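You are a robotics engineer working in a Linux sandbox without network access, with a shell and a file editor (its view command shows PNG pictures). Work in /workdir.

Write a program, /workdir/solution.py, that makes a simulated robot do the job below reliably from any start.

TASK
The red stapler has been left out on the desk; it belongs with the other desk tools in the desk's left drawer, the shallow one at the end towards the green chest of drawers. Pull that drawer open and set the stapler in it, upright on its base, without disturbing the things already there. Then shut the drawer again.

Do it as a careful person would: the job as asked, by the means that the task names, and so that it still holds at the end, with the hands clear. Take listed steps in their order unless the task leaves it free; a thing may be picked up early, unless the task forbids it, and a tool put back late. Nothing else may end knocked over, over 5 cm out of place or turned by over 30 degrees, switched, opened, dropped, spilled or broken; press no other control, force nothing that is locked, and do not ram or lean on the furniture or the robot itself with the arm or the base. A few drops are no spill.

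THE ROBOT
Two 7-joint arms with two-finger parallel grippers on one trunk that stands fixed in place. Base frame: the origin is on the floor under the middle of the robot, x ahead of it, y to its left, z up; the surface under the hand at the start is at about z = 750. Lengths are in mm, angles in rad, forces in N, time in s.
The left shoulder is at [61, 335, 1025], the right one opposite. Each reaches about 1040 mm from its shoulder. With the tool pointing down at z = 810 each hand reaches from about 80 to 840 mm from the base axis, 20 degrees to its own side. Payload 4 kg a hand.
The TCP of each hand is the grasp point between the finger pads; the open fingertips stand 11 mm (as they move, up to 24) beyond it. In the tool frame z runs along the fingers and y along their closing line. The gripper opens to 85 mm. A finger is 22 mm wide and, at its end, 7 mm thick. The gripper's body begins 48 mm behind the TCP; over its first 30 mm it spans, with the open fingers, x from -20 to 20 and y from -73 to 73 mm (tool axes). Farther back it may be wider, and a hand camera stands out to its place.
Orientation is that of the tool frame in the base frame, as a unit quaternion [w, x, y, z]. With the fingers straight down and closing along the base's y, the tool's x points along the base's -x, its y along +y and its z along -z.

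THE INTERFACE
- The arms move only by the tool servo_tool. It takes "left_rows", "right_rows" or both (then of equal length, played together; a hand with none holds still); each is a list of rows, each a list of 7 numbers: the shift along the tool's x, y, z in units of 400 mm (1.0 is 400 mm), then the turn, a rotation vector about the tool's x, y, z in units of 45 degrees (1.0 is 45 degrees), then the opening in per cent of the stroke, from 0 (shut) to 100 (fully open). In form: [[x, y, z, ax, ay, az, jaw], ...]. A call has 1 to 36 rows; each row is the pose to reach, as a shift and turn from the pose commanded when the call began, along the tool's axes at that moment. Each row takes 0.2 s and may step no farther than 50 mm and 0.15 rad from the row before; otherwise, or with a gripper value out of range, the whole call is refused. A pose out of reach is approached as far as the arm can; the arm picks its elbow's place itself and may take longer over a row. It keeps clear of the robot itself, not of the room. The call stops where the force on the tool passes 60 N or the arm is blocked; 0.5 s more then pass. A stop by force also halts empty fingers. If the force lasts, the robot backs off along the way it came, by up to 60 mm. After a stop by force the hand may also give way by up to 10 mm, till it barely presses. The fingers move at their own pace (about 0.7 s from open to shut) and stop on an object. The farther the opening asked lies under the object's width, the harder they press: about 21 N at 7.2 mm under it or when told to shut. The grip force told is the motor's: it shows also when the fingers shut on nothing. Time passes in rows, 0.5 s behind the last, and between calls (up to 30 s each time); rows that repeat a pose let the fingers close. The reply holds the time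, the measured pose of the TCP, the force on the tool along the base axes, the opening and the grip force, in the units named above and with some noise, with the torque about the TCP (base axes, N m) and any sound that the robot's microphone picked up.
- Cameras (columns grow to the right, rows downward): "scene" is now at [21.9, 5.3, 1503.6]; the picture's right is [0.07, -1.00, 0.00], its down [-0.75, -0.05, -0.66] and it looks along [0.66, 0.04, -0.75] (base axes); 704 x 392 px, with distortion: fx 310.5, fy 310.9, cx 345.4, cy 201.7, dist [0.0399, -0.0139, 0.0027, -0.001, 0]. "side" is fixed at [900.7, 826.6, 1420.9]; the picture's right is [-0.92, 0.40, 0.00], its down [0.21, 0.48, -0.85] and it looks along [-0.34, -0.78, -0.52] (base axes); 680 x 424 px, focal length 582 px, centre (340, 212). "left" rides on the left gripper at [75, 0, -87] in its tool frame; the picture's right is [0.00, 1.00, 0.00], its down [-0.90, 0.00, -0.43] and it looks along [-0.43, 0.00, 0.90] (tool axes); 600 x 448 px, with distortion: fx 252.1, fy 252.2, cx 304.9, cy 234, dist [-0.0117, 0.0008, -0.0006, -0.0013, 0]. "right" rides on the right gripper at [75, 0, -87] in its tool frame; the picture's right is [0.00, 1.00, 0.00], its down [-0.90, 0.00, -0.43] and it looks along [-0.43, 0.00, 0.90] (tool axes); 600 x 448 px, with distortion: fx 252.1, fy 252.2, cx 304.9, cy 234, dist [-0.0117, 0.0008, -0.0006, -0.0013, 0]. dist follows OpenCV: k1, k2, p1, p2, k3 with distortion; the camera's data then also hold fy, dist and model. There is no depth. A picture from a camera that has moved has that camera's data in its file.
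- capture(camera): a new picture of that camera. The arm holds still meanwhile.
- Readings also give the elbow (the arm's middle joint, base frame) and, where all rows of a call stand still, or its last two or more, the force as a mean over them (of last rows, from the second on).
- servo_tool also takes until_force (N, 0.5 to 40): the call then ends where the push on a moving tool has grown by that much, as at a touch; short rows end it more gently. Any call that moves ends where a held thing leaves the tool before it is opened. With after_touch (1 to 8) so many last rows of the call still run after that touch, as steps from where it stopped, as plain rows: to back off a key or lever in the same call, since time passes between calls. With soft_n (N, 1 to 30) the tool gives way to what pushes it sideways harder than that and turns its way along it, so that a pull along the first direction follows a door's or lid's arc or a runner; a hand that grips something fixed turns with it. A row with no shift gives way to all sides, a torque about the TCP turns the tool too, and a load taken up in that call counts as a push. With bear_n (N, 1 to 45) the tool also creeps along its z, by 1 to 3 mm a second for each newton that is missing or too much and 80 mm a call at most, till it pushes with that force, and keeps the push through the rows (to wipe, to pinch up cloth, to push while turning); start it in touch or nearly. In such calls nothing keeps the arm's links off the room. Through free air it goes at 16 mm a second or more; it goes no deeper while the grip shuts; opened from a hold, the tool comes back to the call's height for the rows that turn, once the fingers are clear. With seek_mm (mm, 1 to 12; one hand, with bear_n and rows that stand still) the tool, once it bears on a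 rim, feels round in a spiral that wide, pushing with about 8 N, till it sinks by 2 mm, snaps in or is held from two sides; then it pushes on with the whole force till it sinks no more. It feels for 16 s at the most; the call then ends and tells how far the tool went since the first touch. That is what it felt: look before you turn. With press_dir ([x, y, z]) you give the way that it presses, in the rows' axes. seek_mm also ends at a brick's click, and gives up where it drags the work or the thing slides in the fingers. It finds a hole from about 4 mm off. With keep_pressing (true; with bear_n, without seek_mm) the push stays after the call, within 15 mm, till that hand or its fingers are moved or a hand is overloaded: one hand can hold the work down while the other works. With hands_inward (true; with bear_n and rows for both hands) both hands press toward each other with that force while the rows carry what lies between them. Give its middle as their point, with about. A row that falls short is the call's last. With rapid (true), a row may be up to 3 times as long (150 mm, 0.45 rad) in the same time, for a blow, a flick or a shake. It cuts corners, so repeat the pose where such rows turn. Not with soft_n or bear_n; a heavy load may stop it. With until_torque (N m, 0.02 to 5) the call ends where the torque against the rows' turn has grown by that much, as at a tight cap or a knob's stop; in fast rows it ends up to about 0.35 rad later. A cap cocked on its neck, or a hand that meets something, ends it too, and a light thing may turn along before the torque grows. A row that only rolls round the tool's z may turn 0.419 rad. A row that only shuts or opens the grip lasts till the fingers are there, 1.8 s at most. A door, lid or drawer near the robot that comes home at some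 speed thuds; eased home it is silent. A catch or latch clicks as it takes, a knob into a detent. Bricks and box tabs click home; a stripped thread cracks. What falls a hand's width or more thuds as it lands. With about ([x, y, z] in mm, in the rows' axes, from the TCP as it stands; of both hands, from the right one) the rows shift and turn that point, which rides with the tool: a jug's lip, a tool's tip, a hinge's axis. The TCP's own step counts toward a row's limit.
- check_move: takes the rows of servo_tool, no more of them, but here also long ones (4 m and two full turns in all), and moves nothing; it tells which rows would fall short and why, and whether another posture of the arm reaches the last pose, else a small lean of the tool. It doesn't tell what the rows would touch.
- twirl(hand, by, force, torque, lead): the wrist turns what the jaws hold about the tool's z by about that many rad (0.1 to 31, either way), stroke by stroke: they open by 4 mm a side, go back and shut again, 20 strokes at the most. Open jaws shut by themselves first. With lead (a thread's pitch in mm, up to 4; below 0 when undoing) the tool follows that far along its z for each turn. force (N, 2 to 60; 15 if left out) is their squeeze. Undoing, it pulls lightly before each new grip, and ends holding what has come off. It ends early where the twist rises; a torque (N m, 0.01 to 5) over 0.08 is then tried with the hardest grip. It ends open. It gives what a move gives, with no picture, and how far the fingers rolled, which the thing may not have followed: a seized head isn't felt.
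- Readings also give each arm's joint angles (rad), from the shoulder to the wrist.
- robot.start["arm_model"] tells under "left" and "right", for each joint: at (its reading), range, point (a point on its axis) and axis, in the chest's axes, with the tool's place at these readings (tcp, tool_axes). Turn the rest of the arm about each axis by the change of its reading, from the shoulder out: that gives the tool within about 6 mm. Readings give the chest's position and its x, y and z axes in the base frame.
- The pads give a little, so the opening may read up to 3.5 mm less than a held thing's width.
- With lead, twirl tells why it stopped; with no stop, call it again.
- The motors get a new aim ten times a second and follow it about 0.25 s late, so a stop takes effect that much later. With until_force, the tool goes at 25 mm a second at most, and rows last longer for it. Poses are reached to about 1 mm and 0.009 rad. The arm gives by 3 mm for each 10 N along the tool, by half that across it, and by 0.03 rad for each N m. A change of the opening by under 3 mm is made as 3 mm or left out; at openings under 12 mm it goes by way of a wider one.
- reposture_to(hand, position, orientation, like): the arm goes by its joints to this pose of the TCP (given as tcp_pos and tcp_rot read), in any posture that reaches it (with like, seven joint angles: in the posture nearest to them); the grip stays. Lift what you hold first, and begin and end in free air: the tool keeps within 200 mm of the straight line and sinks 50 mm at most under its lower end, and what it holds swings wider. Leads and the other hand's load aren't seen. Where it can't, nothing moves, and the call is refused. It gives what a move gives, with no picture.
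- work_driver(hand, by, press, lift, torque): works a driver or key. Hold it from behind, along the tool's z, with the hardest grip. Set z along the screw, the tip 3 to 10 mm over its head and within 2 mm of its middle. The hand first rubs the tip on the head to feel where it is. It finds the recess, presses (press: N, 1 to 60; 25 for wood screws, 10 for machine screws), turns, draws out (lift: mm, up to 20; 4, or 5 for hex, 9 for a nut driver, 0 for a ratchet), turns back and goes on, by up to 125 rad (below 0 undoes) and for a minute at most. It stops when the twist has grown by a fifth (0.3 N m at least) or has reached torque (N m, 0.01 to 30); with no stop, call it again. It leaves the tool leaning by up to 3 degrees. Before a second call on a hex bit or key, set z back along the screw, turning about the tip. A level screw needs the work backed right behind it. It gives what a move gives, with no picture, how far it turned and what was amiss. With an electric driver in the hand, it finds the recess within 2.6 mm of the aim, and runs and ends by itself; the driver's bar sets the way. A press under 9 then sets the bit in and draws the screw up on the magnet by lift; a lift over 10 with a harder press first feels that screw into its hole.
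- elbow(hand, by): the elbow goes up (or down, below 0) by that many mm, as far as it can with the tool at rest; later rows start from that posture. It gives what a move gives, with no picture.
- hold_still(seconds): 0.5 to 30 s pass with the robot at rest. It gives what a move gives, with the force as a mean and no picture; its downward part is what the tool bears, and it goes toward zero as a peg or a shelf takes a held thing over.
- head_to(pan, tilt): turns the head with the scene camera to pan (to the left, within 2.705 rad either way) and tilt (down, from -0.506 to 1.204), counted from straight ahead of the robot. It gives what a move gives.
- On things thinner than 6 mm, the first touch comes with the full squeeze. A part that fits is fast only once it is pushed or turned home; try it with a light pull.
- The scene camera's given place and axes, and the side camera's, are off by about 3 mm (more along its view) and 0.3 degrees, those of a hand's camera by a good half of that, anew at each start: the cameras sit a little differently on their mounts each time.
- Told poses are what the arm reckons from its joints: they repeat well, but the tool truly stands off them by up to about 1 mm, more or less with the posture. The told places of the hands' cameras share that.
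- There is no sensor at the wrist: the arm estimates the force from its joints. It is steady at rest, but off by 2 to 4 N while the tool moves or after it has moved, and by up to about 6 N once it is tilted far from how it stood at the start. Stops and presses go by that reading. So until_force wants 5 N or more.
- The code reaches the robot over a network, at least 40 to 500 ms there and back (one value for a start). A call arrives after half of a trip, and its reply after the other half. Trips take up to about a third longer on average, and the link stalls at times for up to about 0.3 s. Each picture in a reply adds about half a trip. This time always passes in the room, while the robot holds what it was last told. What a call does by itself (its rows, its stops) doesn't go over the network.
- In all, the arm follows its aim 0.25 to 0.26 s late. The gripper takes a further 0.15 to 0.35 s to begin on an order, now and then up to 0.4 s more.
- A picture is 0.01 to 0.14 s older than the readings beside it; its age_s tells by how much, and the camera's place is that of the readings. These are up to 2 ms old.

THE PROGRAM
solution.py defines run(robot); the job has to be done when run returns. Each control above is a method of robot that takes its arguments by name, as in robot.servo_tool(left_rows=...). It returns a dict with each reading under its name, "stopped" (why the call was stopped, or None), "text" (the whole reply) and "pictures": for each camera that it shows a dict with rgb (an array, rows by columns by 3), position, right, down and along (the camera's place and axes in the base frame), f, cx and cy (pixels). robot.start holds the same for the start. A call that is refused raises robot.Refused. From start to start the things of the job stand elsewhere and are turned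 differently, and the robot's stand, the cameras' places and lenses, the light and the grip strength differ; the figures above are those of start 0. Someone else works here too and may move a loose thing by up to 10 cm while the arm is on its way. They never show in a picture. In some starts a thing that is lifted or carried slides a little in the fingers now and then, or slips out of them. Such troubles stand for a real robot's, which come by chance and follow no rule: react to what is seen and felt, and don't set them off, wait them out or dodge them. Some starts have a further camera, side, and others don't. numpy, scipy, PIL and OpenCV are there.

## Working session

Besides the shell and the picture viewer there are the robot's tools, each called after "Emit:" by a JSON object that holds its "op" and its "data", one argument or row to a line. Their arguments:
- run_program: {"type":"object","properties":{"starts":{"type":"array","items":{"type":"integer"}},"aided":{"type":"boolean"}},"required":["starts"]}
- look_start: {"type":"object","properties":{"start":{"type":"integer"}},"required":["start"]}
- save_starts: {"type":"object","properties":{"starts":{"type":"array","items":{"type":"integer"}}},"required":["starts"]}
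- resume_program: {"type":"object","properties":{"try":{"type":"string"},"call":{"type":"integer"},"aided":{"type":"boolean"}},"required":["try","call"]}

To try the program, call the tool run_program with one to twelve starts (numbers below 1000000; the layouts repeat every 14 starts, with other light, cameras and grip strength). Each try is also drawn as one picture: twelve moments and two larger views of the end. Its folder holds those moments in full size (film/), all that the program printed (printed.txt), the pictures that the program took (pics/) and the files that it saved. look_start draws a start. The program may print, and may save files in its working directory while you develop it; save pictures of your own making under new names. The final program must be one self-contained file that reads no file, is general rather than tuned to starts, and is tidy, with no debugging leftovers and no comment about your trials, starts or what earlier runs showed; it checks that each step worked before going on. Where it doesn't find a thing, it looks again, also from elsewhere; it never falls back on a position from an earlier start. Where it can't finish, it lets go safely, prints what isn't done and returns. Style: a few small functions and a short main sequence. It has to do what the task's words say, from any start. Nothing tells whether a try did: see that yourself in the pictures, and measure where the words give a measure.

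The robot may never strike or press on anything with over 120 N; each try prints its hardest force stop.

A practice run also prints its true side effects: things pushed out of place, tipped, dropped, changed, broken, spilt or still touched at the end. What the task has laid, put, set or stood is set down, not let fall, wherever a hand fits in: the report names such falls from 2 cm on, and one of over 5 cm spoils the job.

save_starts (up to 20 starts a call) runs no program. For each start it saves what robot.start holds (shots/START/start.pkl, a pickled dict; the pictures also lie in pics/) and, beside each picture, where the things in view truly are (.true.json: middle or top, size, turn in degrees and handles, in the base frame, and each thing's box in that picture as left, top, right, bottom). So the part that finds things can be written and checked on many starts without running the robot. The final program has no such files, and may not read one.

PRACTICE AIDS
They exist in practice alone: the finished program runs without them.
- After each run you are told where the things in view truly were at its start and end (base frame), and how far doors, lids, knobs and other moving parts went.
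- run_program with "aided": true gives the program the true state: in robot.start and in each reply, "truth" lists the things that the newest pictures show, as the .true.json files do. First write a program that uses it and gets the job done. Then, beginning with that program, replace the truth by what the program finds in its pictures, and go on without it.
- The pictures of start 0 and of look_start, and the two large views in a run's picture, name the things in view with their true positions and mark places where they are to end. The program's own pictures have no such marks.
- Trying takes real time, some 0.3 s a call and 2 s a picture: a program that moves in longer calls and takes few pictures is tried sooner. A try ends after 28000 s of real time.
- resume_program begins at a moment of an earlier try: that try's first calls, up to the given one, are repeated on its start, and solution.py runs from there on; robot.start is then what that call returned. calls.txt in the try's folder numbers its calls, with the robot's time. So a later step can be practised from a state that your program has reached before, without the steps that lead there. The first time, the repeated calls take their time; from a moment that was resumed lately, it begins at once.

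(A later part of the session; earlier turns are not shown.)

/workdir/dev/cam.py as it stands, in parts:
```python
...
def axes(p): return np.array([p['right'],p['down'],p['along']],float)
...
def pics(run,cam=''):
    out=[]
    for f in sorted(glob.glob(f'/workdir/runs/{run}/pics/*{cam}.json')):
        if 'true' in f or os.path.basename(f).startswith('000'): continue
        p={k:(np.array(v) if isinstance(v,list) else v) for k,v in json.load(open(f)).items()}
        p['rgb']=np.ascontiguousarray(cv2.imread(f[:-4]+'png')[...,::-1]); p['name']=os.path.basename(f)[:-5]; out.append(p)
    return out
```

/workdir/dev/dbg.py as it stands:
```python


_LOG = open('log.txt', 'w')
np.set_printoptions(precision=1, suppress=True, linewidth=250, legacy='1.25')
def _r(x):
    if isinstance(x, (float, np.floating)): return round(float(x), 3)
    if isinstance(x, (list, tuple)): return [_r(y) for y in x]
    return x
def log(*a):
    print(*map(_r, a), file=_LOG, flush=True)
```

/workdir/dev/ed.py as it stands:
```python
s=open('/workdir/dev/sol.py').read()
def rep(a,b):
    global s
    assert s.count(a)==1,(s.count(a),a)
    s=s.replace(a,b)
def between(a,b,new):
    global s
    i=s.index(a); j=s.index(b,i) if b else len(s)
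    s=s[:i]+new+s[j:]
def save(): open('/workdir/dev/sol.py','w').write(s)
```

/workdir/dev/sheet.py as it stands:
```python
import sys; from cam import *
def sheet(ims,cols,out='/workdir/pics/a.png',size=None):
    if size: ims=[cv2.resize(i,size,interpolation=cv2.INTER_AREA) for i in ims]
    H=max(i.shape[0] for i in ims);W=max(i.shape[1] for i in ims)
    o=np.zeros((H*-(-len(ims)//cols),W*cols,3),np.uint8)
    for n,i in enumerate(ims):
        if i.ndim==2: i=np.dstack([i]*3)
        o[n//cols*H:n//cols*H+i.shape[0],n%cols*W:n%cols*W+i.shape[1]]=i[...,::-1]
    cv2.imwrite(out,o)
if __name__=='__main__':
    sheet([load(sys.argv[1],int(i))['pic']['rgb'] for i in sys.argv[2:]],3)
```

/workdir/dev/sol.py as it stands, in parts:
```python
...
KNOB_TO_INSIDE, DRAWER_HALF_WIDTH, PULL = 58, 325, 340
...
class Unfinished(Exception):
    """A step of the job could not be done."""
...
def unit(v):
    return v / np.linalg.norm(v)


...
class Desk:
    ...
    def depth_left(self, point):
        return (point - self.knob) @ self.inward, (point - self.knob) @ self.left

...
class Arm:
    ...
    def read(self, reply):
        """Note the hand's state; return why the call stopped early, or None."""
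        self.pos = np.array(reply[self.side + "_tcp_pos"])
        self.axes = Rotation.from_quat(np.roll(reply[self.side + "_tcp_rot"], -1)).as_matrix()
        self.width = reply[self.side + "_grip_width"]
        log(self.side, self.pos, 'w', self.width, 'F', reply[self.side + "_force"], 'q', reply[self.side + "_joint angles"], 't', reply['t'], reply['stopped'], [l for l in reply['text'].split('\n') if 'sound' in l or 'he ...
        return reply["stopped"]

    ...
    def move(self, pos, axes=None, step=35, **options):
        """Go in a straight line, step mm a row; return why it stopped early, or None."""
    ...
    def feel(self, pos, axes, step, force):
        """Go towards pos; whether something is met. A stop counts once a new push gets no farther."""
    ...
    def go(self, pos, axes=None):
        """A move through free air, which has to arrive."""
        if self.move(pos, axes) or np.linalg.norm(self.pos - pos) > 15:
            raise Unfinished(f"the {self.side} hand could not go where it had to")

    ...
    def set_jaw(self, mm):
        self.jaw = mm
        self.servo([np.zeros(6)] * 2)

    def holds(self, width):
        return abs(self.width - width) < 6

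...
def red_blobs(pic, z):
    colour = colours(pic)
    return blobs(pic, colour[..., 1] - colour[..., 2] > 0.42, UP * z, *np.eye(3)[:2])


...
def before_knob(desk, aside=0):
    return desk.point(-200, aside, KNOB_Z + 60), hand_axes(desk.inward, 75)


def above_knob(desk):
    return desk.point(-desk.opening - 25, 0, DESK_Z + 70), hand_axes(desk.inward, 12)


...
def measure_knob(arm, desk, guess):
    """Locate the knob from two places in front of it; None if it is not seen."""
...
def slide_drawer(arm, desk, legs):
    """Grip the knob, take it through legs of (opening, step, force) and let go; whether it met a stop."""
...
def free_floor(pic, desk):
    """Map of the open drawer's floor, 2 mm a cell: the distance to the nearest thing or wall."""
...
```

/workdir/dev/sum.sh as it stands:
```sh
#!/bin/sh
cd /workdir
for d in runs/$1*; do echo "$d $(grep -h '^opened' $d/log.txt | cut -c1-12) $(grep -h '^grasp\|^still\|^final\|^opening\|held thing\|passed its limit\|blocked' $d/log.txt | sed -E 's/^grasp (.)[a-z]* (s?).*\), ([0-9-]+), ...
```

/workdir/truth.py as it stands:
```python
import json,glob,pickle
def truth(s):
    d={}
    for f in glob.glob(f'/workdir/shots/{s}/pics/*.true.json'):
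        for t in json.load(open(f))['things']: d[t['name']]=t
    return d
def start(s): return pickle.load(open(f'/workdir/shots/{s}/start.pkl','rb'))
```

Emit:
{"op": "run_program", "data": {
  "starts": [85,86,87,88,89,90,91,92,93,94,95,97]
}}

```text
start 85: the program ran to its end; ended at 139 s after 65 calls; force stops 0; side effects: none; picture: runs/018_start85/film.png
truly, at the start (base frame, mm): desk left drawer middle [964.0, -246.0, 633.0], slid to 0.0 (shut 0.0, open 380.0); stapler middle [784.0, -199.0, 766.0], turned -148.0 degrees; stapler arm middle [783.0, -199.0, 791.0], turned to -0.0 degrees (shut 0.0, open 9.0)
truly, at the end (base frame, mm): desk left drawer middle [964.0, -246.0, 633.0], slid to -0.0 (shut 0.0, open 380.0); stapler middle [775.0, -381.0, 623.0], turned 134.0 degrees; stapler arm middle [774.0, -380.0, 648.0], turned to -0.0 degrees (shut 0.0, open 9.0)
truly, parts that move: desk left drawer slides from 0 (shut) to 380 (open) mm: 0 at the start, 0 to 330.3 on the way, -0 at the end; stapler arm turns from 0 (shut) to 9 (open) degrees: -0 at the start, -0 to 0.4 on the way, -0 at the end; notebook cover turns from 0 (shut) to 175 (open) degrees: -0 at the start, -0 to -0 on the way, -0 at the end; hole punch lever turns from 0 (shut) to 16 (open) degrees: -0 at the start, -0 to -0 on the way, -0 at the end
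The stapler stands in the drawer, and the drawer is shut.

start 86: the program ran to its end; ended at 181 s after 81 calls; force stops 0; side effects: none; picture: runs/018_start86/film.png
truly, at the start (base frame, mm): desk left drawer middle [928.0, -210.0, 633.0], slid to 0.0 (shut 0.0, open 380.0); stapler middle [806.0, -147.0, 766.0], turned -48.0 degrees; stapler arm middle [807.0, -148.0, 791.0], turned to -0.0 degrees (shut 0.0, open 9.0)
truly, at the end (base frame, mm): desk left drawer middle [928.0, -210.0, 633.0], slid to -0.0 (shut 0.0, open 380.0); stapler middle [734.0, -351.0, 623.0], turned -45.0 degrees; pen middle [640.0, -626.0, 755.0], turned -65.0 degrees; pencil middle [612.0, -682.0, 754.0], turned -53.0 degrees; coaster middle [523.0, -778.0, 753.0], turned -135.0 degrees
truly, parts that move: desk left drawer slides from 0 (shut) to 380 (open) mm: 0 at the start, 0 to 338.2 on the way, -0 at the end; stapler arm turns from 0 (shut) to 9 (open) degrees: -0 at the start, -0 to 0.2 on the way, -0 at the end; notebook cover turns from 0 (shut) to 175 (open) degrees: -0 at the start, -0 to -0 on the way, -0 at the end; hole punch lever turns from 0 (shut) to 16 (open) degrees: -0 at the start, -0 to -0 on the way, -0 at the end
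The stapler stands in the drawer, and the drawer is shut.

start 87: the program ran to its end; ended at 145 s after 64 calls; force stops 0; side effects: none; picture: runs/018_start87/film.png
truly, at the start (base frame, mm): desk left drawer middle [964.0, -246.0, 633.0], slid to 0.0 (shut 0.0, open 380.0); stapler middle [693.0, -416.0, 766.0], turned 128.0 degrees; stapler arm middle [692.0, -415.0, 791.0], turned to -0.0 degrees (shut 0.0, open 9.0); pen middle [669.0, -703.0, 755.0], turned -65.0 degrees
truly, at the end (base frame, mm): desk left drawer middle [964.0, -246.0, 633.0], slid to 0.0 (shut 0.0, open 380.0); stapler middle [774.0, -379.0, 623.0], turned 136.0 degrees; stapler arm middle [773.0, -378.0, 648.0], turned to -0.0 degrees (shut 0.0, open 9.0)
truly, parts that move: desk left drawer slides from 0 (shut) to 380 (open) mm: 0 at the start, 0 to 335.4 on the way, 0 at the end; stapler arm turns from 0 (shut) to 9 (open) degrees: -0 at the start, -0 to -0 on the way, -0 at the end; notebook cover turns from 0 (shut) to 175 (open) degrees: -0 at the start, -0 to -0 on the way, -0 at the end; hole punch lever turns from 0 (shut) to 16 (open) degrees: -0 at the start, -0 to -0 on the way, -0 at the end
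The stapler stands in the drawer, and the drawer is shut.

start 88: the program ran to its end; ended at 170 s after 80 calls; force stops 0; side effects: none; picture: runs/018_start88/film.png
truly, at the start (base frame, mm): desk left drawer middle [964.0, -175.0, 633.0], slid to 0.0 (shut 0.0, open 380.0); stapler middle [922.0, -8.0, 766.0], turned -176.0 degrees
truly, at the end (base frame, mm): desk left drawer middle [964.0, -175.0, 633.0], slid to 0.0 (shut 0.0, open 380.0); stapler middle [768.0, -318.0, 623.0], turned 135.0 degrees; pen middle [673.0, -628.0, 755.0], turned -65.0 degrees; coaster middle [559.0, -742.0, 753.0], turned -135.0 degrees; pencil middle [645.0, -684.0, 754.0], turned -53.0 degrees; stapler arm middle [767.0, -317.0, 648.0], turned to -0.0 degrees (shut 0.0, open 9.0)
truly, parts that move: desk left drawer slides from 0 (shut) to 380 (open) mm: 0 at the start, 0 to 335.4 on the way, 0 at the end; stapler arm turns from 0 (shut) to 9 (open) degrees: -0 at the start, -0 to -0 on the way, -0 at the end; notebook cover turns from 0 (shut) to 175 (open) degrees: -0 at the start, -0 to -0 on the way, -0 at the end; hole punch lever turns from 0 (shut) to 16 (open) degrees: -0 at the start, -0 to -0 on the way, -0 at the end
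The stapler stands in the drawer, and the drawer is shut.

start 89: the program ran to its end; ended at 137 s after 64 calls; force stops 0; side effects: none; picture: runs/018_start89/film.png
truly, at the start (base frame, mm): desk left drawer middle [964.0, -246.0, 633.0], slid to 0.0 (shut 0.0, open 380.0); stapler middle [693.0, -328.0, 766.0], turned -165.0 degrees; stapler arm middle [692.0, -328.0, 791.0], turned to -0.0 degrees (shut 0.0, open 9.0)
truly, at the end (base frame, mm): desk left drawer middle [964.0, -246.0, 633.0], slid to 0.0 (shut 0.0, open 380.0); stapler middle [782.0, -377.0, 623.0], turned 135.0 degrees; stapler arm middle [781.0, -376.0, 648.0], turned to -0.0 degrees (shut 0.0, open 9.0)
truly, parts that move: desk left drawer slides from 0 (shut) to 380 (open) mm: 0 at the start, 0 to 332 on the way, 0 at the end; stapler arm turns from 0 (shut) to 9 (open) degrees: -0 at the start, -0 to -0 on the way, -0 at the end; notebook cover turns from 0 (shut) to 175 (open) degrees: -0 at the start, -0 to -0 on the way, -0 at the end; hole punch lever turns from 0 (shut) to 16 (open) degrees: -0 at the start, -0 to -0 on the way, -0 at the end
The stapler stands in the drawer, and the drawer is shut.

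start 90: the program ran to its end; ended at 170 s after 74 calls; force stops 0; side effects: none; picture: runs/018_start90/film.png
truly, at the start (base frame, mm): desk left drawer middle [928.0, -210.0, 633.0], slid to 0.0 (shut 0.0, open 380.0); stapler middle [724.0, -423.0, 766.0], turned 38.0 degrees; stapler arm middle [725.0, -422.0, 791.0], turned to -0.0 degrees (shut 0.0, open 9.0)
truly, at the end (base frame, mm): desk left drawer middle [928.0, -210.0, 633.0], slid to 0.0 (shut 0.0, open 380.0); stapler middle [756.0, -334.0, 623.0], turned -44.0 degrees; pen middle [644.0, -657.0, 755.0], turned -65.0 degrees; pencil middle [615.0, -714.0, 754.0], turned -53.0 degrees; stapler arm middle [757.0, -335.0, 648.0], turned to -0.0 degrees (shut 0.0, open 9.0); coaster middle [523.0, -778.0, 753.0], turned -135.0 degrees
truly, parts that move: desk left drawer slides from 0 (shut) to 380 (open) mm: 0 at the start, 0 to 336.7 on the way, 0 at the end; stapler arm turns from 0 (shut) to 9 (open) degrees: -0 at the start, -0 to -0 on the way, -0 at the end; notebook cover turns from 0 (shut) to 175 (open) degrees: -0 at the start, -0 to -0 on the way, -0 at the end; hole punch lever turns from 0 (shut) to 16 (open) degrees: -0 at the start, -0 to -0 on the way, -0 at the end
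The stapler stands in the drawer, and the drawer is shut.

start 91: the program ran to its end; ended at 153 s after 64 calls; force stops 0; side effects: none; picture: runs/018_start91/film.png
truly, at the start (base frame, mm): desk left drawer middle [964.0, -246.0, 633.0], slid to 0.0 (shut 0.0, open 380.0); stapler middle [748.0, -175.0, 766.0], turned 45.0 degrees; stapler arm middle [749.0, -174.0, 791.0], turned to -0.0 degrees (shut 0.0, open 9.0); pen middle [716.0, -656.0, 755.0], turned -65.0 degrees; pencil middle [687.0, -713.0, 754.0], turned -53.0 degrees; index card middle [842.0, -615.0, 750.0], its own corners [[856.0, -542.0, 750.0], [771.0, -637.0, 750.0], [827.0, -688.0, 750.0], [912.0, -593.0, 750.0]], 100% lying open
truly, at the end (base frame, mm): desk left drawer middle [964.0, -246.0, 633.0], slid to 0.0 (shut 0.0, open 380.0); stapler middle [774.0, -388.0, 623.0], turned -44.0 degrees
truly, parts that move: desk left drawer slides from 0 (shut) to 380 (open) mm: 0 at the start, 0 to 339.4 on the way, 0 at the end; stapler arm turns from 0 (shut) to 9 (open) degrees: -0 at the start, -0 to -0 on the way, -0 at the end; notebook cover turns from 0 (shut) to 175 (open) degrees: -0 at the start, -0 to -0 on the way, -0 at the end; hole punch lever turns from 0 (shut) to 16 (open) degrees: -0 at the start, -0 to -0 on the way, -0 at the end
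The stapler stands in the drawer, and the drawer is shut.

start 92: the program ran to its end; ended at 198 s after 87 calls; force stops 0; side effects: none; picture: runs/018_start92/film.png
truly, at the start (base frame, mm): desk left drawer middle [964.0, -246.0, 633.0], slid to 0.0 (shut 0.0, open 380.0); stapler middle [837.0, -358.0, 766.0], turned -112.0 degrees; pen middle [674.0, -660.0, 755.0], turned -65.0 degrees; stapler arm middle [837.0, -359.0, 791.0], turned to -0.0 degrees (shut 0.0, open 9.0); pencil middle [646.0, -716.0, 754.0], turned -53.0 degrees
truly, at the end (base frame, mm): desk left drawer middle [964.0, -246.0, 633.0], slid to 0.0 (shut 0.0, open 380.0); stapler middle [772.0, -389.0, 623.0], turned 135.0 degrees; pen middle [674.0, -660.0, 755.0], turned -65.0 degrees
truly, parts that move: desk left drawer slides from 0 (shut) to 380 (open) mm: 0 at the start, 0 to 340.8 on the way, 0 at the end; stapler arm turns from 0 (shut) to 9 (open) degrees: -0 at the start, -0 to 0.1 on the way, -0 at the end; notebook cover turns from 0 (shut) to 175 (open) degrees: -0 at the start, -0 to -0 on the way, -0 at the end; hole punch lever turns from 0 (shut) to 16 (open) degrees: -0 at the start, -0 to -0 on the way, -0 at the end
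The stapler stands in the drawer, and the drawer is shut.

start 93: the program ran to its end; ended at 145 s after 66 calls; force stops 0; side effects: none; picture: runs/018_start93/film.png
truly, at the start (base frame, mm): desk left drawer middle [964.0, -246.0, 633.0], slid to 0.0 (shut 0.0, open 380.0); stapler middle [638.0, -423.0, 766.0], turned -138.0 degrees; stapler arm middle [637.0, -424.0, 791.0], turned to -0.0 degrees (shut 0.0, open 9.0); pen middle [664.0, -708.0, 755.0], turned -65.0 degrees; pencil middle [636.0, -764.0, 754.0], turned -53.0 degrees
truly, at the end (base frame, mm): desk left drawer middle [964.0, -246.0, 633.0], slid to 0.0 (shut 0.0, open 380.0); stapler middle [767.0, -385.0, 623.0], turned 135.0 degrees; stapler arm middle [766.0, -384.0, 648.0], turned to -0.0 degrees (shut 0.0, open 9.0)
truly, parts that move: desk left drawer slides from 0 (shut) to 380 (open) mm: 0 at the start, 0 to 331.6 on the way, 0 at the end; stapler arm turns from 0 (shut) to 9 (open) degrees: -0 at the start, -0 to -0 on the way, -0 at the end; notebook cover turns from 0 (shut) to 175 (open) degrees: -0 at the start, -0 to -0 on the way, -0 at the end; hole punch lever turns from 0 (shut) to 16 (open) degrees: -0 at the start, -0 to -0 on the way, -0 at the end
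The stapler stands in the drawer, and the drawer is shut.

start 94: the program ran to its end; ended at 159 s after 65 calls; force stops 0; side effects: none; picture: runs/018_start94/film.png
truly, at the start (base frame, mm): desk left drawer middle [928.0, -140.0, 633.0], slid to 0.0 (shut 0.0, open 380.0); stapler middle [798.0, -44.0, 766.0], turned -145.0 degrees; stapler arm middle [797.0, -45.0, 791.0], turned to -0.0 degrees (shut 0.0, open 9.0)
truly, at the end (base frame, mm): desk left drawer middle [928.0, -140.0, 633.0], slid to 0.0 (shut 0.0, open 380.0); stapler middle [737.0, -284.0, 623.0], turned 135.0 degrees; pen middle [627.0, -603.0, 755.0], turned -65.0 degrees; coaster middle [523.0, -707.0, 753.0], turned -135.0 degrees; pencil middle [599.0, -660.0, 754.0], turned -53.0 degrees
truly, parts that move: desk left drawer slides from 0 (shut) to 380 (open) mm: 0 at the start, 0 to 338.4 on the way, 0 at the end; stapler arm turns from 0 (shut) to 9 (open) degrees: -0 at the start, -0 to -0 on the way, -0 at the end; notebook cover turns from 0 (shut) to 175 (open) degrees: -0 at the start, -0 to -0 on the way, -0 at the end; hole punch lever turns from 0 (shut) to 16 (open) degrees: -0 at the start, -0 to -0 on the way, -0 at the end
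The stapler stands in the drawer, and the drawer is shut.

start 95: the program ran to its end; ended at 148 s after 64 calls; force stops 0; side effects: none; picture: runs/018_start95/film.png
truly, at the start (base frame, mm): desk left drawer middle [964.0, -246.0, 633.0], slid to 0.0 (shut 0.0, open 380.0); stapler middle [767.0, -240.0, 766.0], turned 109.0 degrees; stapler arm middle [766.0, -239.0, 791.0], turned to -0.0 degrees (shut 0.0, open 9.0)
truly, at the end (base frame, mm): desk left drawer middle [964.0, -246.0, 633.0], slid to 0.0 (shut 0.0, open 380.0); stapler middle [768.0, -387.0, 623.0], turned 134.0 degrees; stapler arm middle [768.0, -386.0, 648.0], turned to -0.0 degrees (shut 0.0, open 9.0)
truly, parts that move: desk left drawer slides from 0 (shut) to 380 (open) mm: 0 at the start, 0 to 334.5 on the way, 0 at the end; stapler arm turns from 0 (shut) to 9 (open) degrees: -0 at the start, -0 to -0 on the way, -0 at the end; notebook cover turns from 0 (shut) to 175 (open) degrees: -0 at the start, -0 to -0 on the way, -0 at the end; hole punch lever turns from 0 (shut) to 16 (open) degrees: -0 at the start, -0 to -0 on the way, -0 at the end
The stapler stands in the drawer, and the drawer is shut.

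start 97: the program ran to its end; ended at 186 s after 86 calls; force stops 0; side effects: stapler was let fall 2 cm into its place; picture: runs/018_start97/film.png
truly, at the start (base frame, mm): desk left drawer middle [964.0, -175.0, 633.0], slid to 0.0 (shut 0.0, open 380.0); stapler middle [723.0, -259.0, 766.0], turned -64.0 degrees; stapler arm middle [724.0, -261.0, 791.0], turned to -0.0 degrees (shut 0.0, open 9.0)
truly, at the end (base frame, mm): desk left drawer middle [964.0, -175.0, 633.0], slid to 0.0 (shut 0.0, open 380.0); stapler middle [777.0, -322.0, 623.0], turned -45.0 degrees; pen middle [674.0, -627.0, 755.0], turned -65.0 degrees; coaster middle [559.0, -742.0, 753.0], turned -135.0 degrees; pencil middle [646.0, -684.0, 754.0], turned -53.0 degrees
truly, parts that move: desk left drawer slides from 0 (shut) to 380 (open) mm: 0 at the start, 0 to 337.2 on the way, 0 at the end; stapler arm turns from 0 (shut) to 9 (open) degrees: -0 at the start, -0 to 1.1 on the way, -0 at the end; notebook cover turns from 0 (shut) to 175 (open) degrees: -0 at the start, -0 to -0 on the way, -0 at the end; hole punch lever turns from 0 (shut) to 16 (open) degrees: -0 at the start, -0 to -0 on the way, -0 at the end
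The stapler stands in the drawer, and the drawer is shut.
```

```bash
cd /workdir; cat > dev/q.py <<'E'
import numpy as np,glob,re,sys
np.set_printoptions(precision=2,suppress=True,linewidth=200)
M={}
for d in glob.glob('/workdir/runs/%s*'%sys.argv[1]):
    L=open(d+'/log.txt').read().split('\n')
    for side in('left','right'):
        q=np.array([eval(re.search(r' q (\[.*?\])',l).group(1)) for l in L if ' q [' in l and l.startswith(side)][1:])
        M.setdefault(side,[]).append(abs(q).max(0))
for k in M: print(k,np.max(M[k],0))
E
dev/sum.sh 018; python3 dev/q.py 018
```

```text
runs/018_start85 opened 338.3 Gr(9,0) s(-2,-1) s(-2,-2) F(-156,-227) o1.09  z=641.3 
runs/018_start86 opened 339.8 Gr(33,0) s(-0,-2) s(-0,-2) Gr(0,0) s(2,-2) s(1,-2) F(-158,-233) o0.75  z=639.1 
runs/018_start87 opened 338.7 Gr(0,0) s(-0,-2) s(-1,-2) F(-161,-222) o0.26  z=638.4 
runs/018_start88 opened 339.9 Gr(45,0) s(6,0) s(6,0) Gr(0,0) s(-1,0) s(-1,0) F(-158,-238) o0.84  z=638.9 
runs/018_start89 opened 338.7 Gr(0,0) s(-3,-0) s(-3,-1) F(-155,-221) o1.08  z=638.7 
runs/018_start90 opened 340.2 Gr(0,0) s(52,12) Gr(3,0) s(3,-0) s(3,-0) F(-157,-209) o2.67  z=639.7 
runs/018_start91 opened 341.2 Gr(3,0) s(3,0) s(3,-0) F(-157,-234) o1.76  z=639.5 
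runs/018_start92 opened 340.4 Gr(30,-6) s(3,-0) s(2,-0) LOST[ 536.8 -156.1  691.4] Gr(9,0) s(-1,-1) s(-1,-1) F(-158,-233) o1.11  z=640.8 
runs/018_start93 opened 339.5 Gr(0,0) s(-3,-1) s(-3,-0) F(-164,-236) o3.11  z=640.2 
runs/018_start94 opened 339.5 Gr(18,0) s(1,0) s(2,-0) F(-157,-237) o0.01  z=642.7 
runs/018_start95 opened 339.6 Gr(18,0) s(1,-5) s(1,-5) F(-158,-234) o-0.4  z=641.6 
runs/018_start97 opened 338.4 Gr(0,0) s(2,0) s(2,-0) LOST[550.1 -96.5 801.8] Gr(6,0) s(-9,0) s(-11,1) F(-149,-236) o0.06  z=660. 
left [0.81 1.82 1.12 1.99 2.4  1.8  2.33]
right [1.31 1.39 1.   2.24 0.81 1.51 1.76]
```

```bash
cd /workdir; sed -n '/^grasp/,/^final/p' runs/018_start97/log.txt | sed -E 's/ q \[[^]]*\]//' | cut -c1-190; ls runs/018_start97/pics | grep png | tr '\n' ' '; cd dev; python3 - <<'E'
from cam import *
from sheet import sheet
ps=[p for p in pics('018_start97') if int(p['name'][:3])>44 and 'left' not in p['name']][:12]
for p in ps: cv2.putText(p['rgb'],p['name'],(5,25),0,.8,(0,255,0),2)
sheet([p['rgb'] for p in ps],4,size=(450,336))
E
```

```text
grasp right [array([ 0.4, -0.9, -0. ]), 0, 0]
right [ 724.4 -258.2  857.5] w 75.2 F [-1.7, 0.6, -0.2] t 87.4 None []
still 2.673 0.562 -1.0 149.389 36.29
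right [ 723.2 -257.8  781.2] w 75.2 F [0.5, 2.0, 0.5] t 91.6 None []
still 2.719 -0.427 -1.0 128.371 38.315
right [ 722.9 -257.9  781.2] w 36.4 F [-0.3, 2.1, 1.1] t 94.0 None []
right [ 724.2 -258.2  801.8] w 36.8 F [-0.3, 1.9, -1.9] t 95.3 None []
spots [[48.4, [-158.464, -237.0]], [36.256, [-110.464, -213.0]], [29.575, [-110.464, -195.0]]]
right [ 693.3 -237.6  802.7] w 36.8 F [0.3, 0.7, -3.1] t 97.1 None []
right [550.1 -96.5 801.8] w 0.0 F [-0.2, 1.4, 0.3] t 100.1 stopped in row 11 (right hand): the held thing left the tool; the commanded pose is now the measured one []
right [550.  -96.6 801.8] w 56.4 F [0.3, 1.5, 0.3] t 102.4 None []
right [549.7 -96.6 856.7] w 56.4 F [-0.4, 1.3, 0.5] t 104.3 None []
right [549.7 -96.6 860. ] w 56.4 F [0.0, 0.4, -0.5] t 105.3 None []
right [ 671.7 -222.3 1007.1] w 56.4 F [2.6, 1.5, -1.5] t 107.8 None []
right [ 682.1 -304.7 1006.4] w 56.4 F [1.1, 1.3, -1.6] t 109.6 None []
right [ 399.4 -470.6 1049.8] w 56.4 F [1.6, 3.8, -0.8] t 112.4 None []
right [ 536.  -105.9  863.8] w 56.4 F [-0.7, 2.5, -0.6] t 117.5 None []
right [ 565.9 -184.7  864.8] w 56.4 F [-0.2, 0.7, -0.4] t 119.3 None []
intersect [ 570.3 -127.1  683.7] [0.273, 0.273] [[151.518, 40.314], [135.01, 38.989]]
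cover [array([ 570.3, -127.1,  683.7]), array([ 0.7, -0.7, -0. ]), 120.817, 34.891] -47.755 [-95.432, -245.383]
grasp right [array([ 0.7, -0.7, -0. ]), 6, 0]
right [ 564.7 -121.4  860.1] w 75.6 F [1.0, 1.1, -1.0] t 122.5 None []
right [ 565.6 -121.5  748.2] w 75.6 F [0.5, 4.5, -0.6] t 124.0 None []
still -9.74 0.087 -1.0 113.589 38.381
right [ 570.5 -127.1  673.1] w 75.6 F [0.0, 0.1, 1.1] t 128.2 None []
still -11.584 1.759 -0.999 98.739 45.275
right [ 570.5 -126.8  673.8] w 36.0 F [-0.1, 3.0, 3.5] t 130.8 None []
right [ 570.2 -127.4  693.5] w 36.0 F [0.7, 1.4, -3.3] t 132.2 None []
spots [[48.4, [-158.464, -237.0]], [36.256, [-110.464, -213.0]], [36.256, [-110.464, -213.0]]]
right [531.3 -75.7 660.9] w 34.8 F [1.5, 2.6, 1.1] t 133.9 None []
right [532.3 -76.2 660. ] w 35.2 F [0.7, 0.9, -4.6] t 135.1 stopped in row 3 (right hand): the force on the tool changed by as much as was asked; the commanded pose now lies on the row's lin
right [531.8 -76.9 660.8] w 56.4 F [2.5, 2.8, -2.4] t 137.1 None []
right [527.4 -72.3 715.2] w 56.4 F [0.5, 1.1, -1.7] t 138.2 None []
right [527.7 -72.1 859.9] w 56.4 F [2.1, 0.5, -1.1] t 140.0 None []
right [471.5 -62.9 864.6] w 56.4 F [-0.8, 2.3, -0.6] t 143.3 None []
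right [ 509.8 -135.1  863.4] w 56.4 F [1.2, 2.2, -0.2] t 145.1 None []
intersect [538.2 -82.4 650.1] [0.086, 0.086] [[138.066, 35.472], [141.122, 34.693]]
final [array([538.2, -82.4, 650.1]), array([ 0.7, -0.7, -0. ]), 141.061, 34.678] [-149.789, -236.433]
000_left.png 000_right.png 000_scene.png 000_side.png 006_scene.png 008_scene.png 012_left.png 014_left.png 017_left.png 030_left.png 034_scene.png 036_right.png 039_right.png 041_right.png 044_right.png 050_right.png 057_right.png 059_right.png 063_scene.png 065_right.png 067_right.png 071_right.png 073_right.png 079_right.png 085_right.png 087_right.png 104_left.png 106_left.png 
```

View /workdir/pics/a.png

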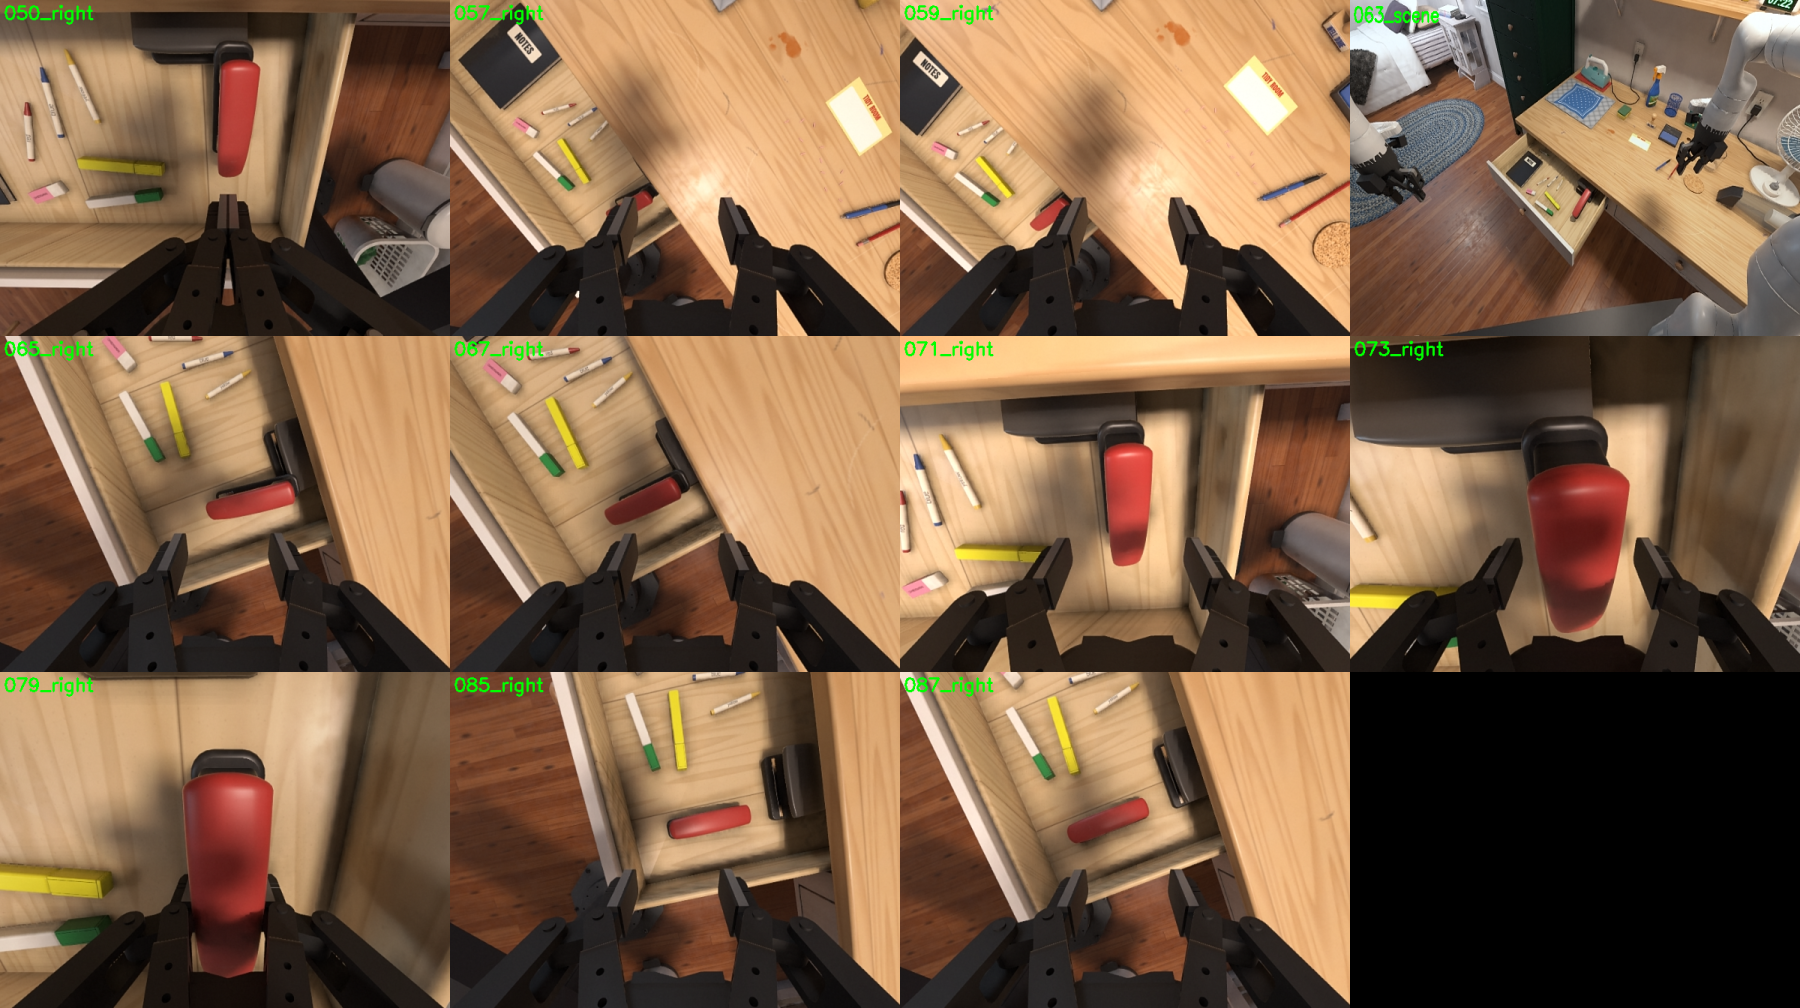

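```bash
cd /workdir; sed -n '/DROPPED/,$p' runs/014_start55/log.txt | grep -v '^right\|^left' | cut -c1-190; sed -n '/DROPPED/,$p' runs/014_start53/log.txt | grep -v '^right\|^left' | head -3| cut -c1-190; cd dev; python3 - <<'E'
from cam import *
import sol
sol.log=lambda *a:None
for run,names in (('014_start55',('066','068')),('018_start97',('065','067')),('018_start97',('085','087')),('018_start97',('036','039'))):
    ps=[p for p in pics(run) if p['name'][:3] in names]
    z=690 if names[0]!='036' else 793
    for it in range(2):
        bs=[max([b for b in sol.red_blobs(p,z) if 60<b.length<230 and 10<b.width<70],key=lambda b:b.length*b.width) for p in ps]
        eyes=[p['position'] for p in ps]
        def X(pts):
            rays=[sol.unit(q-e) for q,e in zip(pts,eyes)]; A=[np.eye(3)-np.outer(r,r) for r in rays]
            pt=np.linalg.solve(sum(A),sum(m@e for m,e in zip(A,eyes))); return pt,np.linalg.norm(A[0]@(pt-eyes[0]))
        z=X([b.centre for b in bs])[0][2]
    ends=[X([b.centre+s*np.sign(b.axis@bs[0].axis)*b.axis*b.length/2 for b in bs]) for s in(-1,1)]
    d=ends[1][0]-ends[0][0]
    print(run,names,round(z),[round(b.length) for b in bs],[np.round(e[0]) for e in ends],[round(e[1],1) for e in ends],round(np.linalg.norm(d)),round(np.degrees(np.arcsin(sol.unit(d)[2]))))
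E
```

```text
DROPPED at 0.775
DROPPED at 0.502
intersect [ 498.5 -103.7  634.9] [0.612, 0.612] [[130.839, 20.002], [131.279, 18.969]]
cover [array([ 498.5, -103.7,  634.9]), array([-0.8,  0.6,  0. ]), 137.484, 19.865] 145.991 [-212.777, -226.545]Traceback (most recent call last):
  File "<stdin>", line 8, in <module>
ValueError: max() iterable argument is empty
```

```bash
cd /workdir/dev; python3 - <<'E'
from cam import *
from sheet import sheet
import sol
sol.log=lambda *a:None
ps=[p for p in pics('014_start55') if p['name'][:3] in ('064','066','068')]
for p in ps: print(p['name'],[(np.round(b.centre).tolist(),round(b.length),round(b.width)) for b in sol.red_blobs(p,690) if b.length>30 and b.width>8 and b.centre[0]>400 and b.centre[0]<700 and abs(b.centre[1]+150)<200])
sheet([p['rgb'] for p in ps],3,size=(600,448))
E
```

```text
064_scene [([605.0, -133.0, 690.0], 163, 44)]
066_right [([596.0, -138.0, 690.0], 103, 41)]
068_right [([596.0, -138.0, 690.0], 58, 39)]
```

View /workdir/pics/a.png

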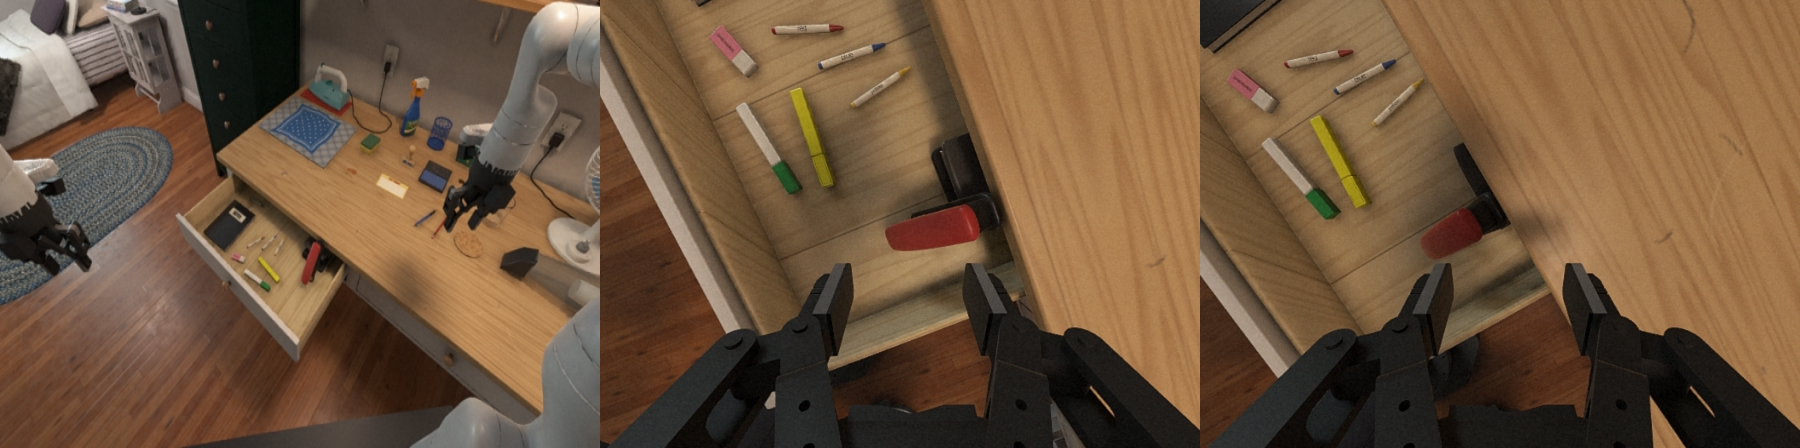

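```bash
cd /workdir; python3 - <<'E'
import numpy as np,re,glob,sys
sys.path.insert(0,'.')
from truth import *
T={'017':{68:340.9,82:336.3,96:330.8,110:337.1,84:335.8,80:339.6},'018':{85:330.3,86:338.2,87:335.4,88:335.4,89:332,90:336.7,91:339.4,92:340.8,93:331.6,94:338.4,95:334.5,97:337.2},
'015':{56:337.6,57:336.4,58:338.1,59:338,60:340.2,61:334.6,62:337.1,63:339.4,64:335.9,65:337.7,66:336.6,67:335.5}}
vec=lambda s:np.array(re.findall(r'-?\d+\.?\d*',s)[:3],float)
for b in T:
  for st,op in T[b].items():
    t=truth(st%14); t.update(truth(st%14+14)); d=t['desk left drawer']; inw=-np.array(d['axis']); inw/=np.linalg.norm(inw); h=np.array(d['handles'][0])
    L=open(f'runs/{b}_start{st}/log.txt').read().split('\n')
    k=vec([l for l in L if l.startswith('intersect')][0])
    i=[n for n,l in enumerate(L) if l.startswith('opened')][0]
    g=[l for l in L[:i] if re.search(r' w 3\d',l)]
    out=[]
    for l,o,p in((g[0],0,80),(g[-1],op,40 if b=='015' else 12)):
        p=np.radians(p); z=np.sin(p)*inw-[0,0,np.cos(p)]; x=np.cos(p)*inw+[0,0,np.sin(p)]
        r=h-o*inw-vec(l); out.append((round(r@x,1),round(r@z,1)))
    print(b,st,'meas-true depth %.1f z %.1f'%((k-h)@inw,(k-h)[2]),'knob in hand (x,z): start',*out[0],' end',*out[1],re.search(r' w (\S+) F (\[.*?\])',g[-1]).groups())
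E
```

```text
017 68 meas-true depth 0.1 z 3.6 knob in hand (x,z): start -3.7 7.2  end -3.2 9.2 ('35.6', '[7.4, -0.9, -6.5]')
017 82 meas-true depth 4.9 z -0.1 knob in hand (x,z): start -1.3 2.7  end -1.4 4.6 ('35.1', '[6.4, -0.9, -5.1]')
017 96 meas-true depth 9.2 z -1.5 knob in hand (x,z): start 0.8 1.5  end 0.4 4.0 ('35.2', '[5.2, 1.2, -6.9]')
017 110 meas-true depth 2.6 z -0.9 knob in hand (x,z): start 0.4 4.1  end -0.3 6.1 ('35.2', '[7.7, 1.1, -7.4]')
017 84 meas-true depth 6.0 z 0.4 knob in hand (x,z): start -0.9 1.6  end -2.3 5.3 ('35.3', '[7.5, -1.3, -5.5]')
017 80 meas-true depth 5.0 z 2.7 knob in hand (x,z): start -3.2 2.3  end -3.7 6.4 ('35.3', '[6.3, -1.2, -7.9]')
018 85 meas-true depth 5.3 z -3.4 knob in hand (x,z): start 3.3 1.8  end 3.5 4.1 ('35.4', '[6.9, 0.4, -6.6]')
018 86 meas-true depth 4.1 z 1.8 knob in hand (x,z): start -1.9 4.3  end -2.5 7.0 ('35.1', '[7.3, 0.3, -6.6]')
018 87 meas-true depth 3.0 z -2.8 knob in hand (x,z): start 2.0 4.1  end 0.9 4.3 ('35.1', '[9.8, 0.6, -2.6]')
018 88 meas-true depth 5.7 z -1.0 knob in hand (x,z): start -0.3 2.4  end -0.7 4.7 ('35.1', '[9.0, 2.3, -7.1]')
018 89 meas-true depth 5.4 z -3.2 knob in hand (x,z): start 2.1 1.7  end 2.3 2.7 ('35.3', '[5.1, -3.4, -2.0]')
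018 90 meas-true depth 5.0 z -1.7 knob in hand (x,z): start 0.3 2.3  end -0.7 3.9 ('35.1', '[1.4, -6.8, -2.6]')
018 91 meas-true depth 4.3 z 1.8 knob in hand (x,z): start -2.6 3.1  end -2.3 5.6 ('35.2', '[6.5, -4.2, -6.9]')
018 92 meas-true depth 2.5 z 4.5 knob in hand (x,z): start -5.1 5.0  end -3.1 7.8 ('35.1', '[7.1, -1.4, -4.9]')
018 93 meas-true depth 8.4 z -0.6 knob in hand (x,z): start 0.3 2.1  end -0.1 5.3 ('35.3', '[9.2, 1.8, -8.2]')
018 94 meas-true depth 3.4 z 0.5 knob in hand (x,z): start -1.4 4.3  end -1.9 5.7 ('35.2', '[10.0, 0.3, -2.0]')
018 95 meas-true depth 6.2 z 0.0 knob in hand (x,z): start 0.1 2.3  end -0.3 4.1 ('35.2', '[7.5, -1.2, -9.2]')
018 97 meas-true depth 2.4 z 0.4 knob in hand (x,z): start -0.5 5.0  end -0.9 6.0 ('35.2', '[-0.5, -7.0, -1.1]')
015 56 meas-true depth 3.7 z 0.6 knob in hand (x,z): start -1.5 4.1  end -1.9 5.8 ('35.2', '[12.2, 2.3, -4.1]')
015 57 meas-true depth 1.1 z -2.6 knob in hand (x,z): start 2.4 5.6  end 2.2 5.7 ('35.2', '[10.0, -1.2, 1.8]')
015 58 meas-true depth 3.7 z -0.8 knob in hand (x,z): start -0.2 3.5  end -0.8 4.6 ('35.2', '[9.0, 0.5, -3.0]')
015 59 meas-true depth 3.0 z -0.4 knob in hand (x,z): start -0.5 2.9  end -1.1 4.8 ('35.3', '[-2.2, -6.6, -0.1]')
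015 60 meas-true depth 2.1 z 1.0 knob in hand (x,z): start -2.1 5.2  end -2.3 6.3 ('35.3', '[4.7, 0.3, -0.9]')
015 61 meas-true depth 7.5 z -0.9 knob in hand (x,z): start 0.8 2.2  end -0.1 3.8 ('35.1', '[7.3, 0.3, -8.5]')
015 62 meas-true depth 5.9 z 0.7 knob in hand (x,z): start -1.1 1.8  end -2.1 4.4 ('35.2', '[7.5, -4.2, -7.2]')
015 63 meas-true depth 1.4 z 1.8 knob in hand (x,z): start -2.8 6.0  end -2.6 6.8 ('35.2', '[3.6, -5.0, -3.2]')
015 64 meas-true depth 5.7 z -2.2 knob in hand (x,z): start 0.8 2.0  end 0.5 3.3 ('35.2', '[10.6, 0.2, -5.1]')
015 65 meas-true depth 4.5 z -0.3 knob in hand (x,z): start -0.2 2.3  end -0.6 3.8 ('35.1', '[3.6, -3.2, -5.0]')
015 66 meas-true depth 1.8 z -1.3 knob in hand (x,z): start 1.0 4.8  end 0.9 6.7 ('35.3', '[2.2, -7.3, -1.2]')
015 67 meas-true depth 5.9 z -1.3 knob in hand (x,z): start 0.6 2.1  end -0.0 3.9 ('35.1', '[11.2, -1.2, -11.1]')
```

```bash
cd /workdir/dev; python3 - <<'E'
from ed import *
between("    def feel(","    def go(",'''    def feel(self, pos, axes, step, force):
        """Go towards pos; whether the hand was stopped for good, by a touch or by losing what it held."""
        for _ in range(6):
            before, width = self.pos, self.width
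            if not self.move(pos, axes, step, until_force=force):
                return False
            if np.linalg.norm(self.pos - before) < 3 or not self.holds(width):
                break
        return True

''')
between("def open_drawer(","def free_floor(",'''def see_opening(arm, desk):
    """Measure by its knob how far the drawer stands open; whether the knob was seen."""
    knob = measure_knob(arm, desk, desk.knob - desk.opening * desk.inward)
    if knob is not None:
        desk.opening = -desk.depth_left(knob)[0]
        log('opening', desk.opening)  #DBG
    return knob is not None


def open_drawer(arm, desk):
    for _ in range(3):
        slide_drawer(arm, desk, [(opening, 10, 25) for opening in (60, PULL) if opening > desk.opening])
        if desk.opening > PULL - 30:
            arm.go(*above_knob(desk))
            return
        see_opening(arm, desk)
    raise Unfinished("the drawer did not come open")


def shut_drawer(arm, desk):
    legs = (60, 10, 25), (12, 10, 25), (-15, 1.5, 13)
    arm.go(*above_knob(desk))
    for _ in range(3):
        home = slide_drawer(arm, desk, [leg for leg in legs if leg[0] < desk.opening])
        if see_opening(arm, desk) and home and desk.opening < 9:
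            arm.go(*before_knob(desk))
            return
    raise Unfinished("the drawer could not be shut")


''')
save()
E
sed -n '/^def measure_knob/,/^def see_opening/p' sol.py; grep -h '^opening' ../runs/01[5-8]*/log.txt | awk '{print $2}' | sort -n | sed -n '1p;$p'
```

```text
def measure_knob(arm, desk, guess):
    """Locate the knob from two places in front of it; None if it is not seen."""
    pics = []
    for aside in (-55, 55):
        arm.go(guess - 90 * desk.inward + aside * desk.left - 20 * UP, hand_axes(desk.inward, 80))
        pics.append(arm.picture())
    return intersect(pics, [knob_in(pic, desk, guess) for pic in pics])


def find_knob(arm, desk):
    """The desk's frame, made exact by the hand's camera."""
    arm.swing(*before_knob(desk))
    for aside in (0, -90, 90):
        arm.go(*before_knob(desk, aside))
        seen = knob_in(arm.picture(), desk, desk.knob)
        knob = measure_knob(arm, desk, seen.centre) if seen else None
        if knob is not None and np.linalg.norm(knob - seen.centre) < 30:
            return Desk(knob, desk.inward)
    raise Unfinished("the left drawer's knob was not found")


def slide_drawer(arm, desk, legs):
    """Grip the knob, take it through legs of (opening, step, force) and let go; whether it met a stop."""
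    arm.jaw, met = 60, False
    arm.go(*knob_pose(desk, desk.opening, back=25))
    arm.move(*knob_pose(desk, desk.opening), step=6, until_force=10)
    arm.set_jaw(0)
    for opening, step, force in legs:
        if arm.holds(KNOB_SIZE) and not met:
            met = arm.feel(*knob_pose(desk, opening), step, force)
            desk.opening = max(0, -desk.depth_left(arm.pos + 7 * arm.axes[:, 2])[0])
    arm.set_jaw(60)
    arm.go(arm.pos - 20 * desk.inward)
    return met


def see_opening(arm, desk):
-1.873
5.11
```

```bash
cd /workdir; cat > dev/harness_knob.py <<'E'

_feel, _state = Arm.feel, {'n': 0}
_run = run
def feel(self, pos, axes, step, force):
    far = np.linalg.norm(pos - self.pos)
    if force == 25 and far > 250 and _state['n'] < 2:
        _state['n'] += 1
        f = _state['f']
        turn = Rotation.from_matrix(self.axes.T @ axes).as_rotvec()
        way = unit(pos - self.pos)
        _feel(self, self.pos + f * (pos - self.pos), self.axes @ Rotation.from_rotvec(f * turn).as_matrix(), step, force)
        self.set_jaw(60)
        if _state['n'] == 1:
            self.move(self.pos + 28 * way)
            self.set_jaw(0)
        log('KNOB LOST', f)
        return True
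    return _feel(self, pos, axes, step, force)
Arm.feel = feel
def run(robot):
    import zlib
    _state['f'] = 0.15 + 0.6 * (zlib.crc32(robot.start['pictures']['scene']['rgb'].tobytes()) % 1000) / 1000
    print('lose at', round(_state['f'], 2))
    _run(robot)
E
cat dev/sol.py dev/dbg.py dev/harness_knob.py > solution.py
```

```text
(no output)
```

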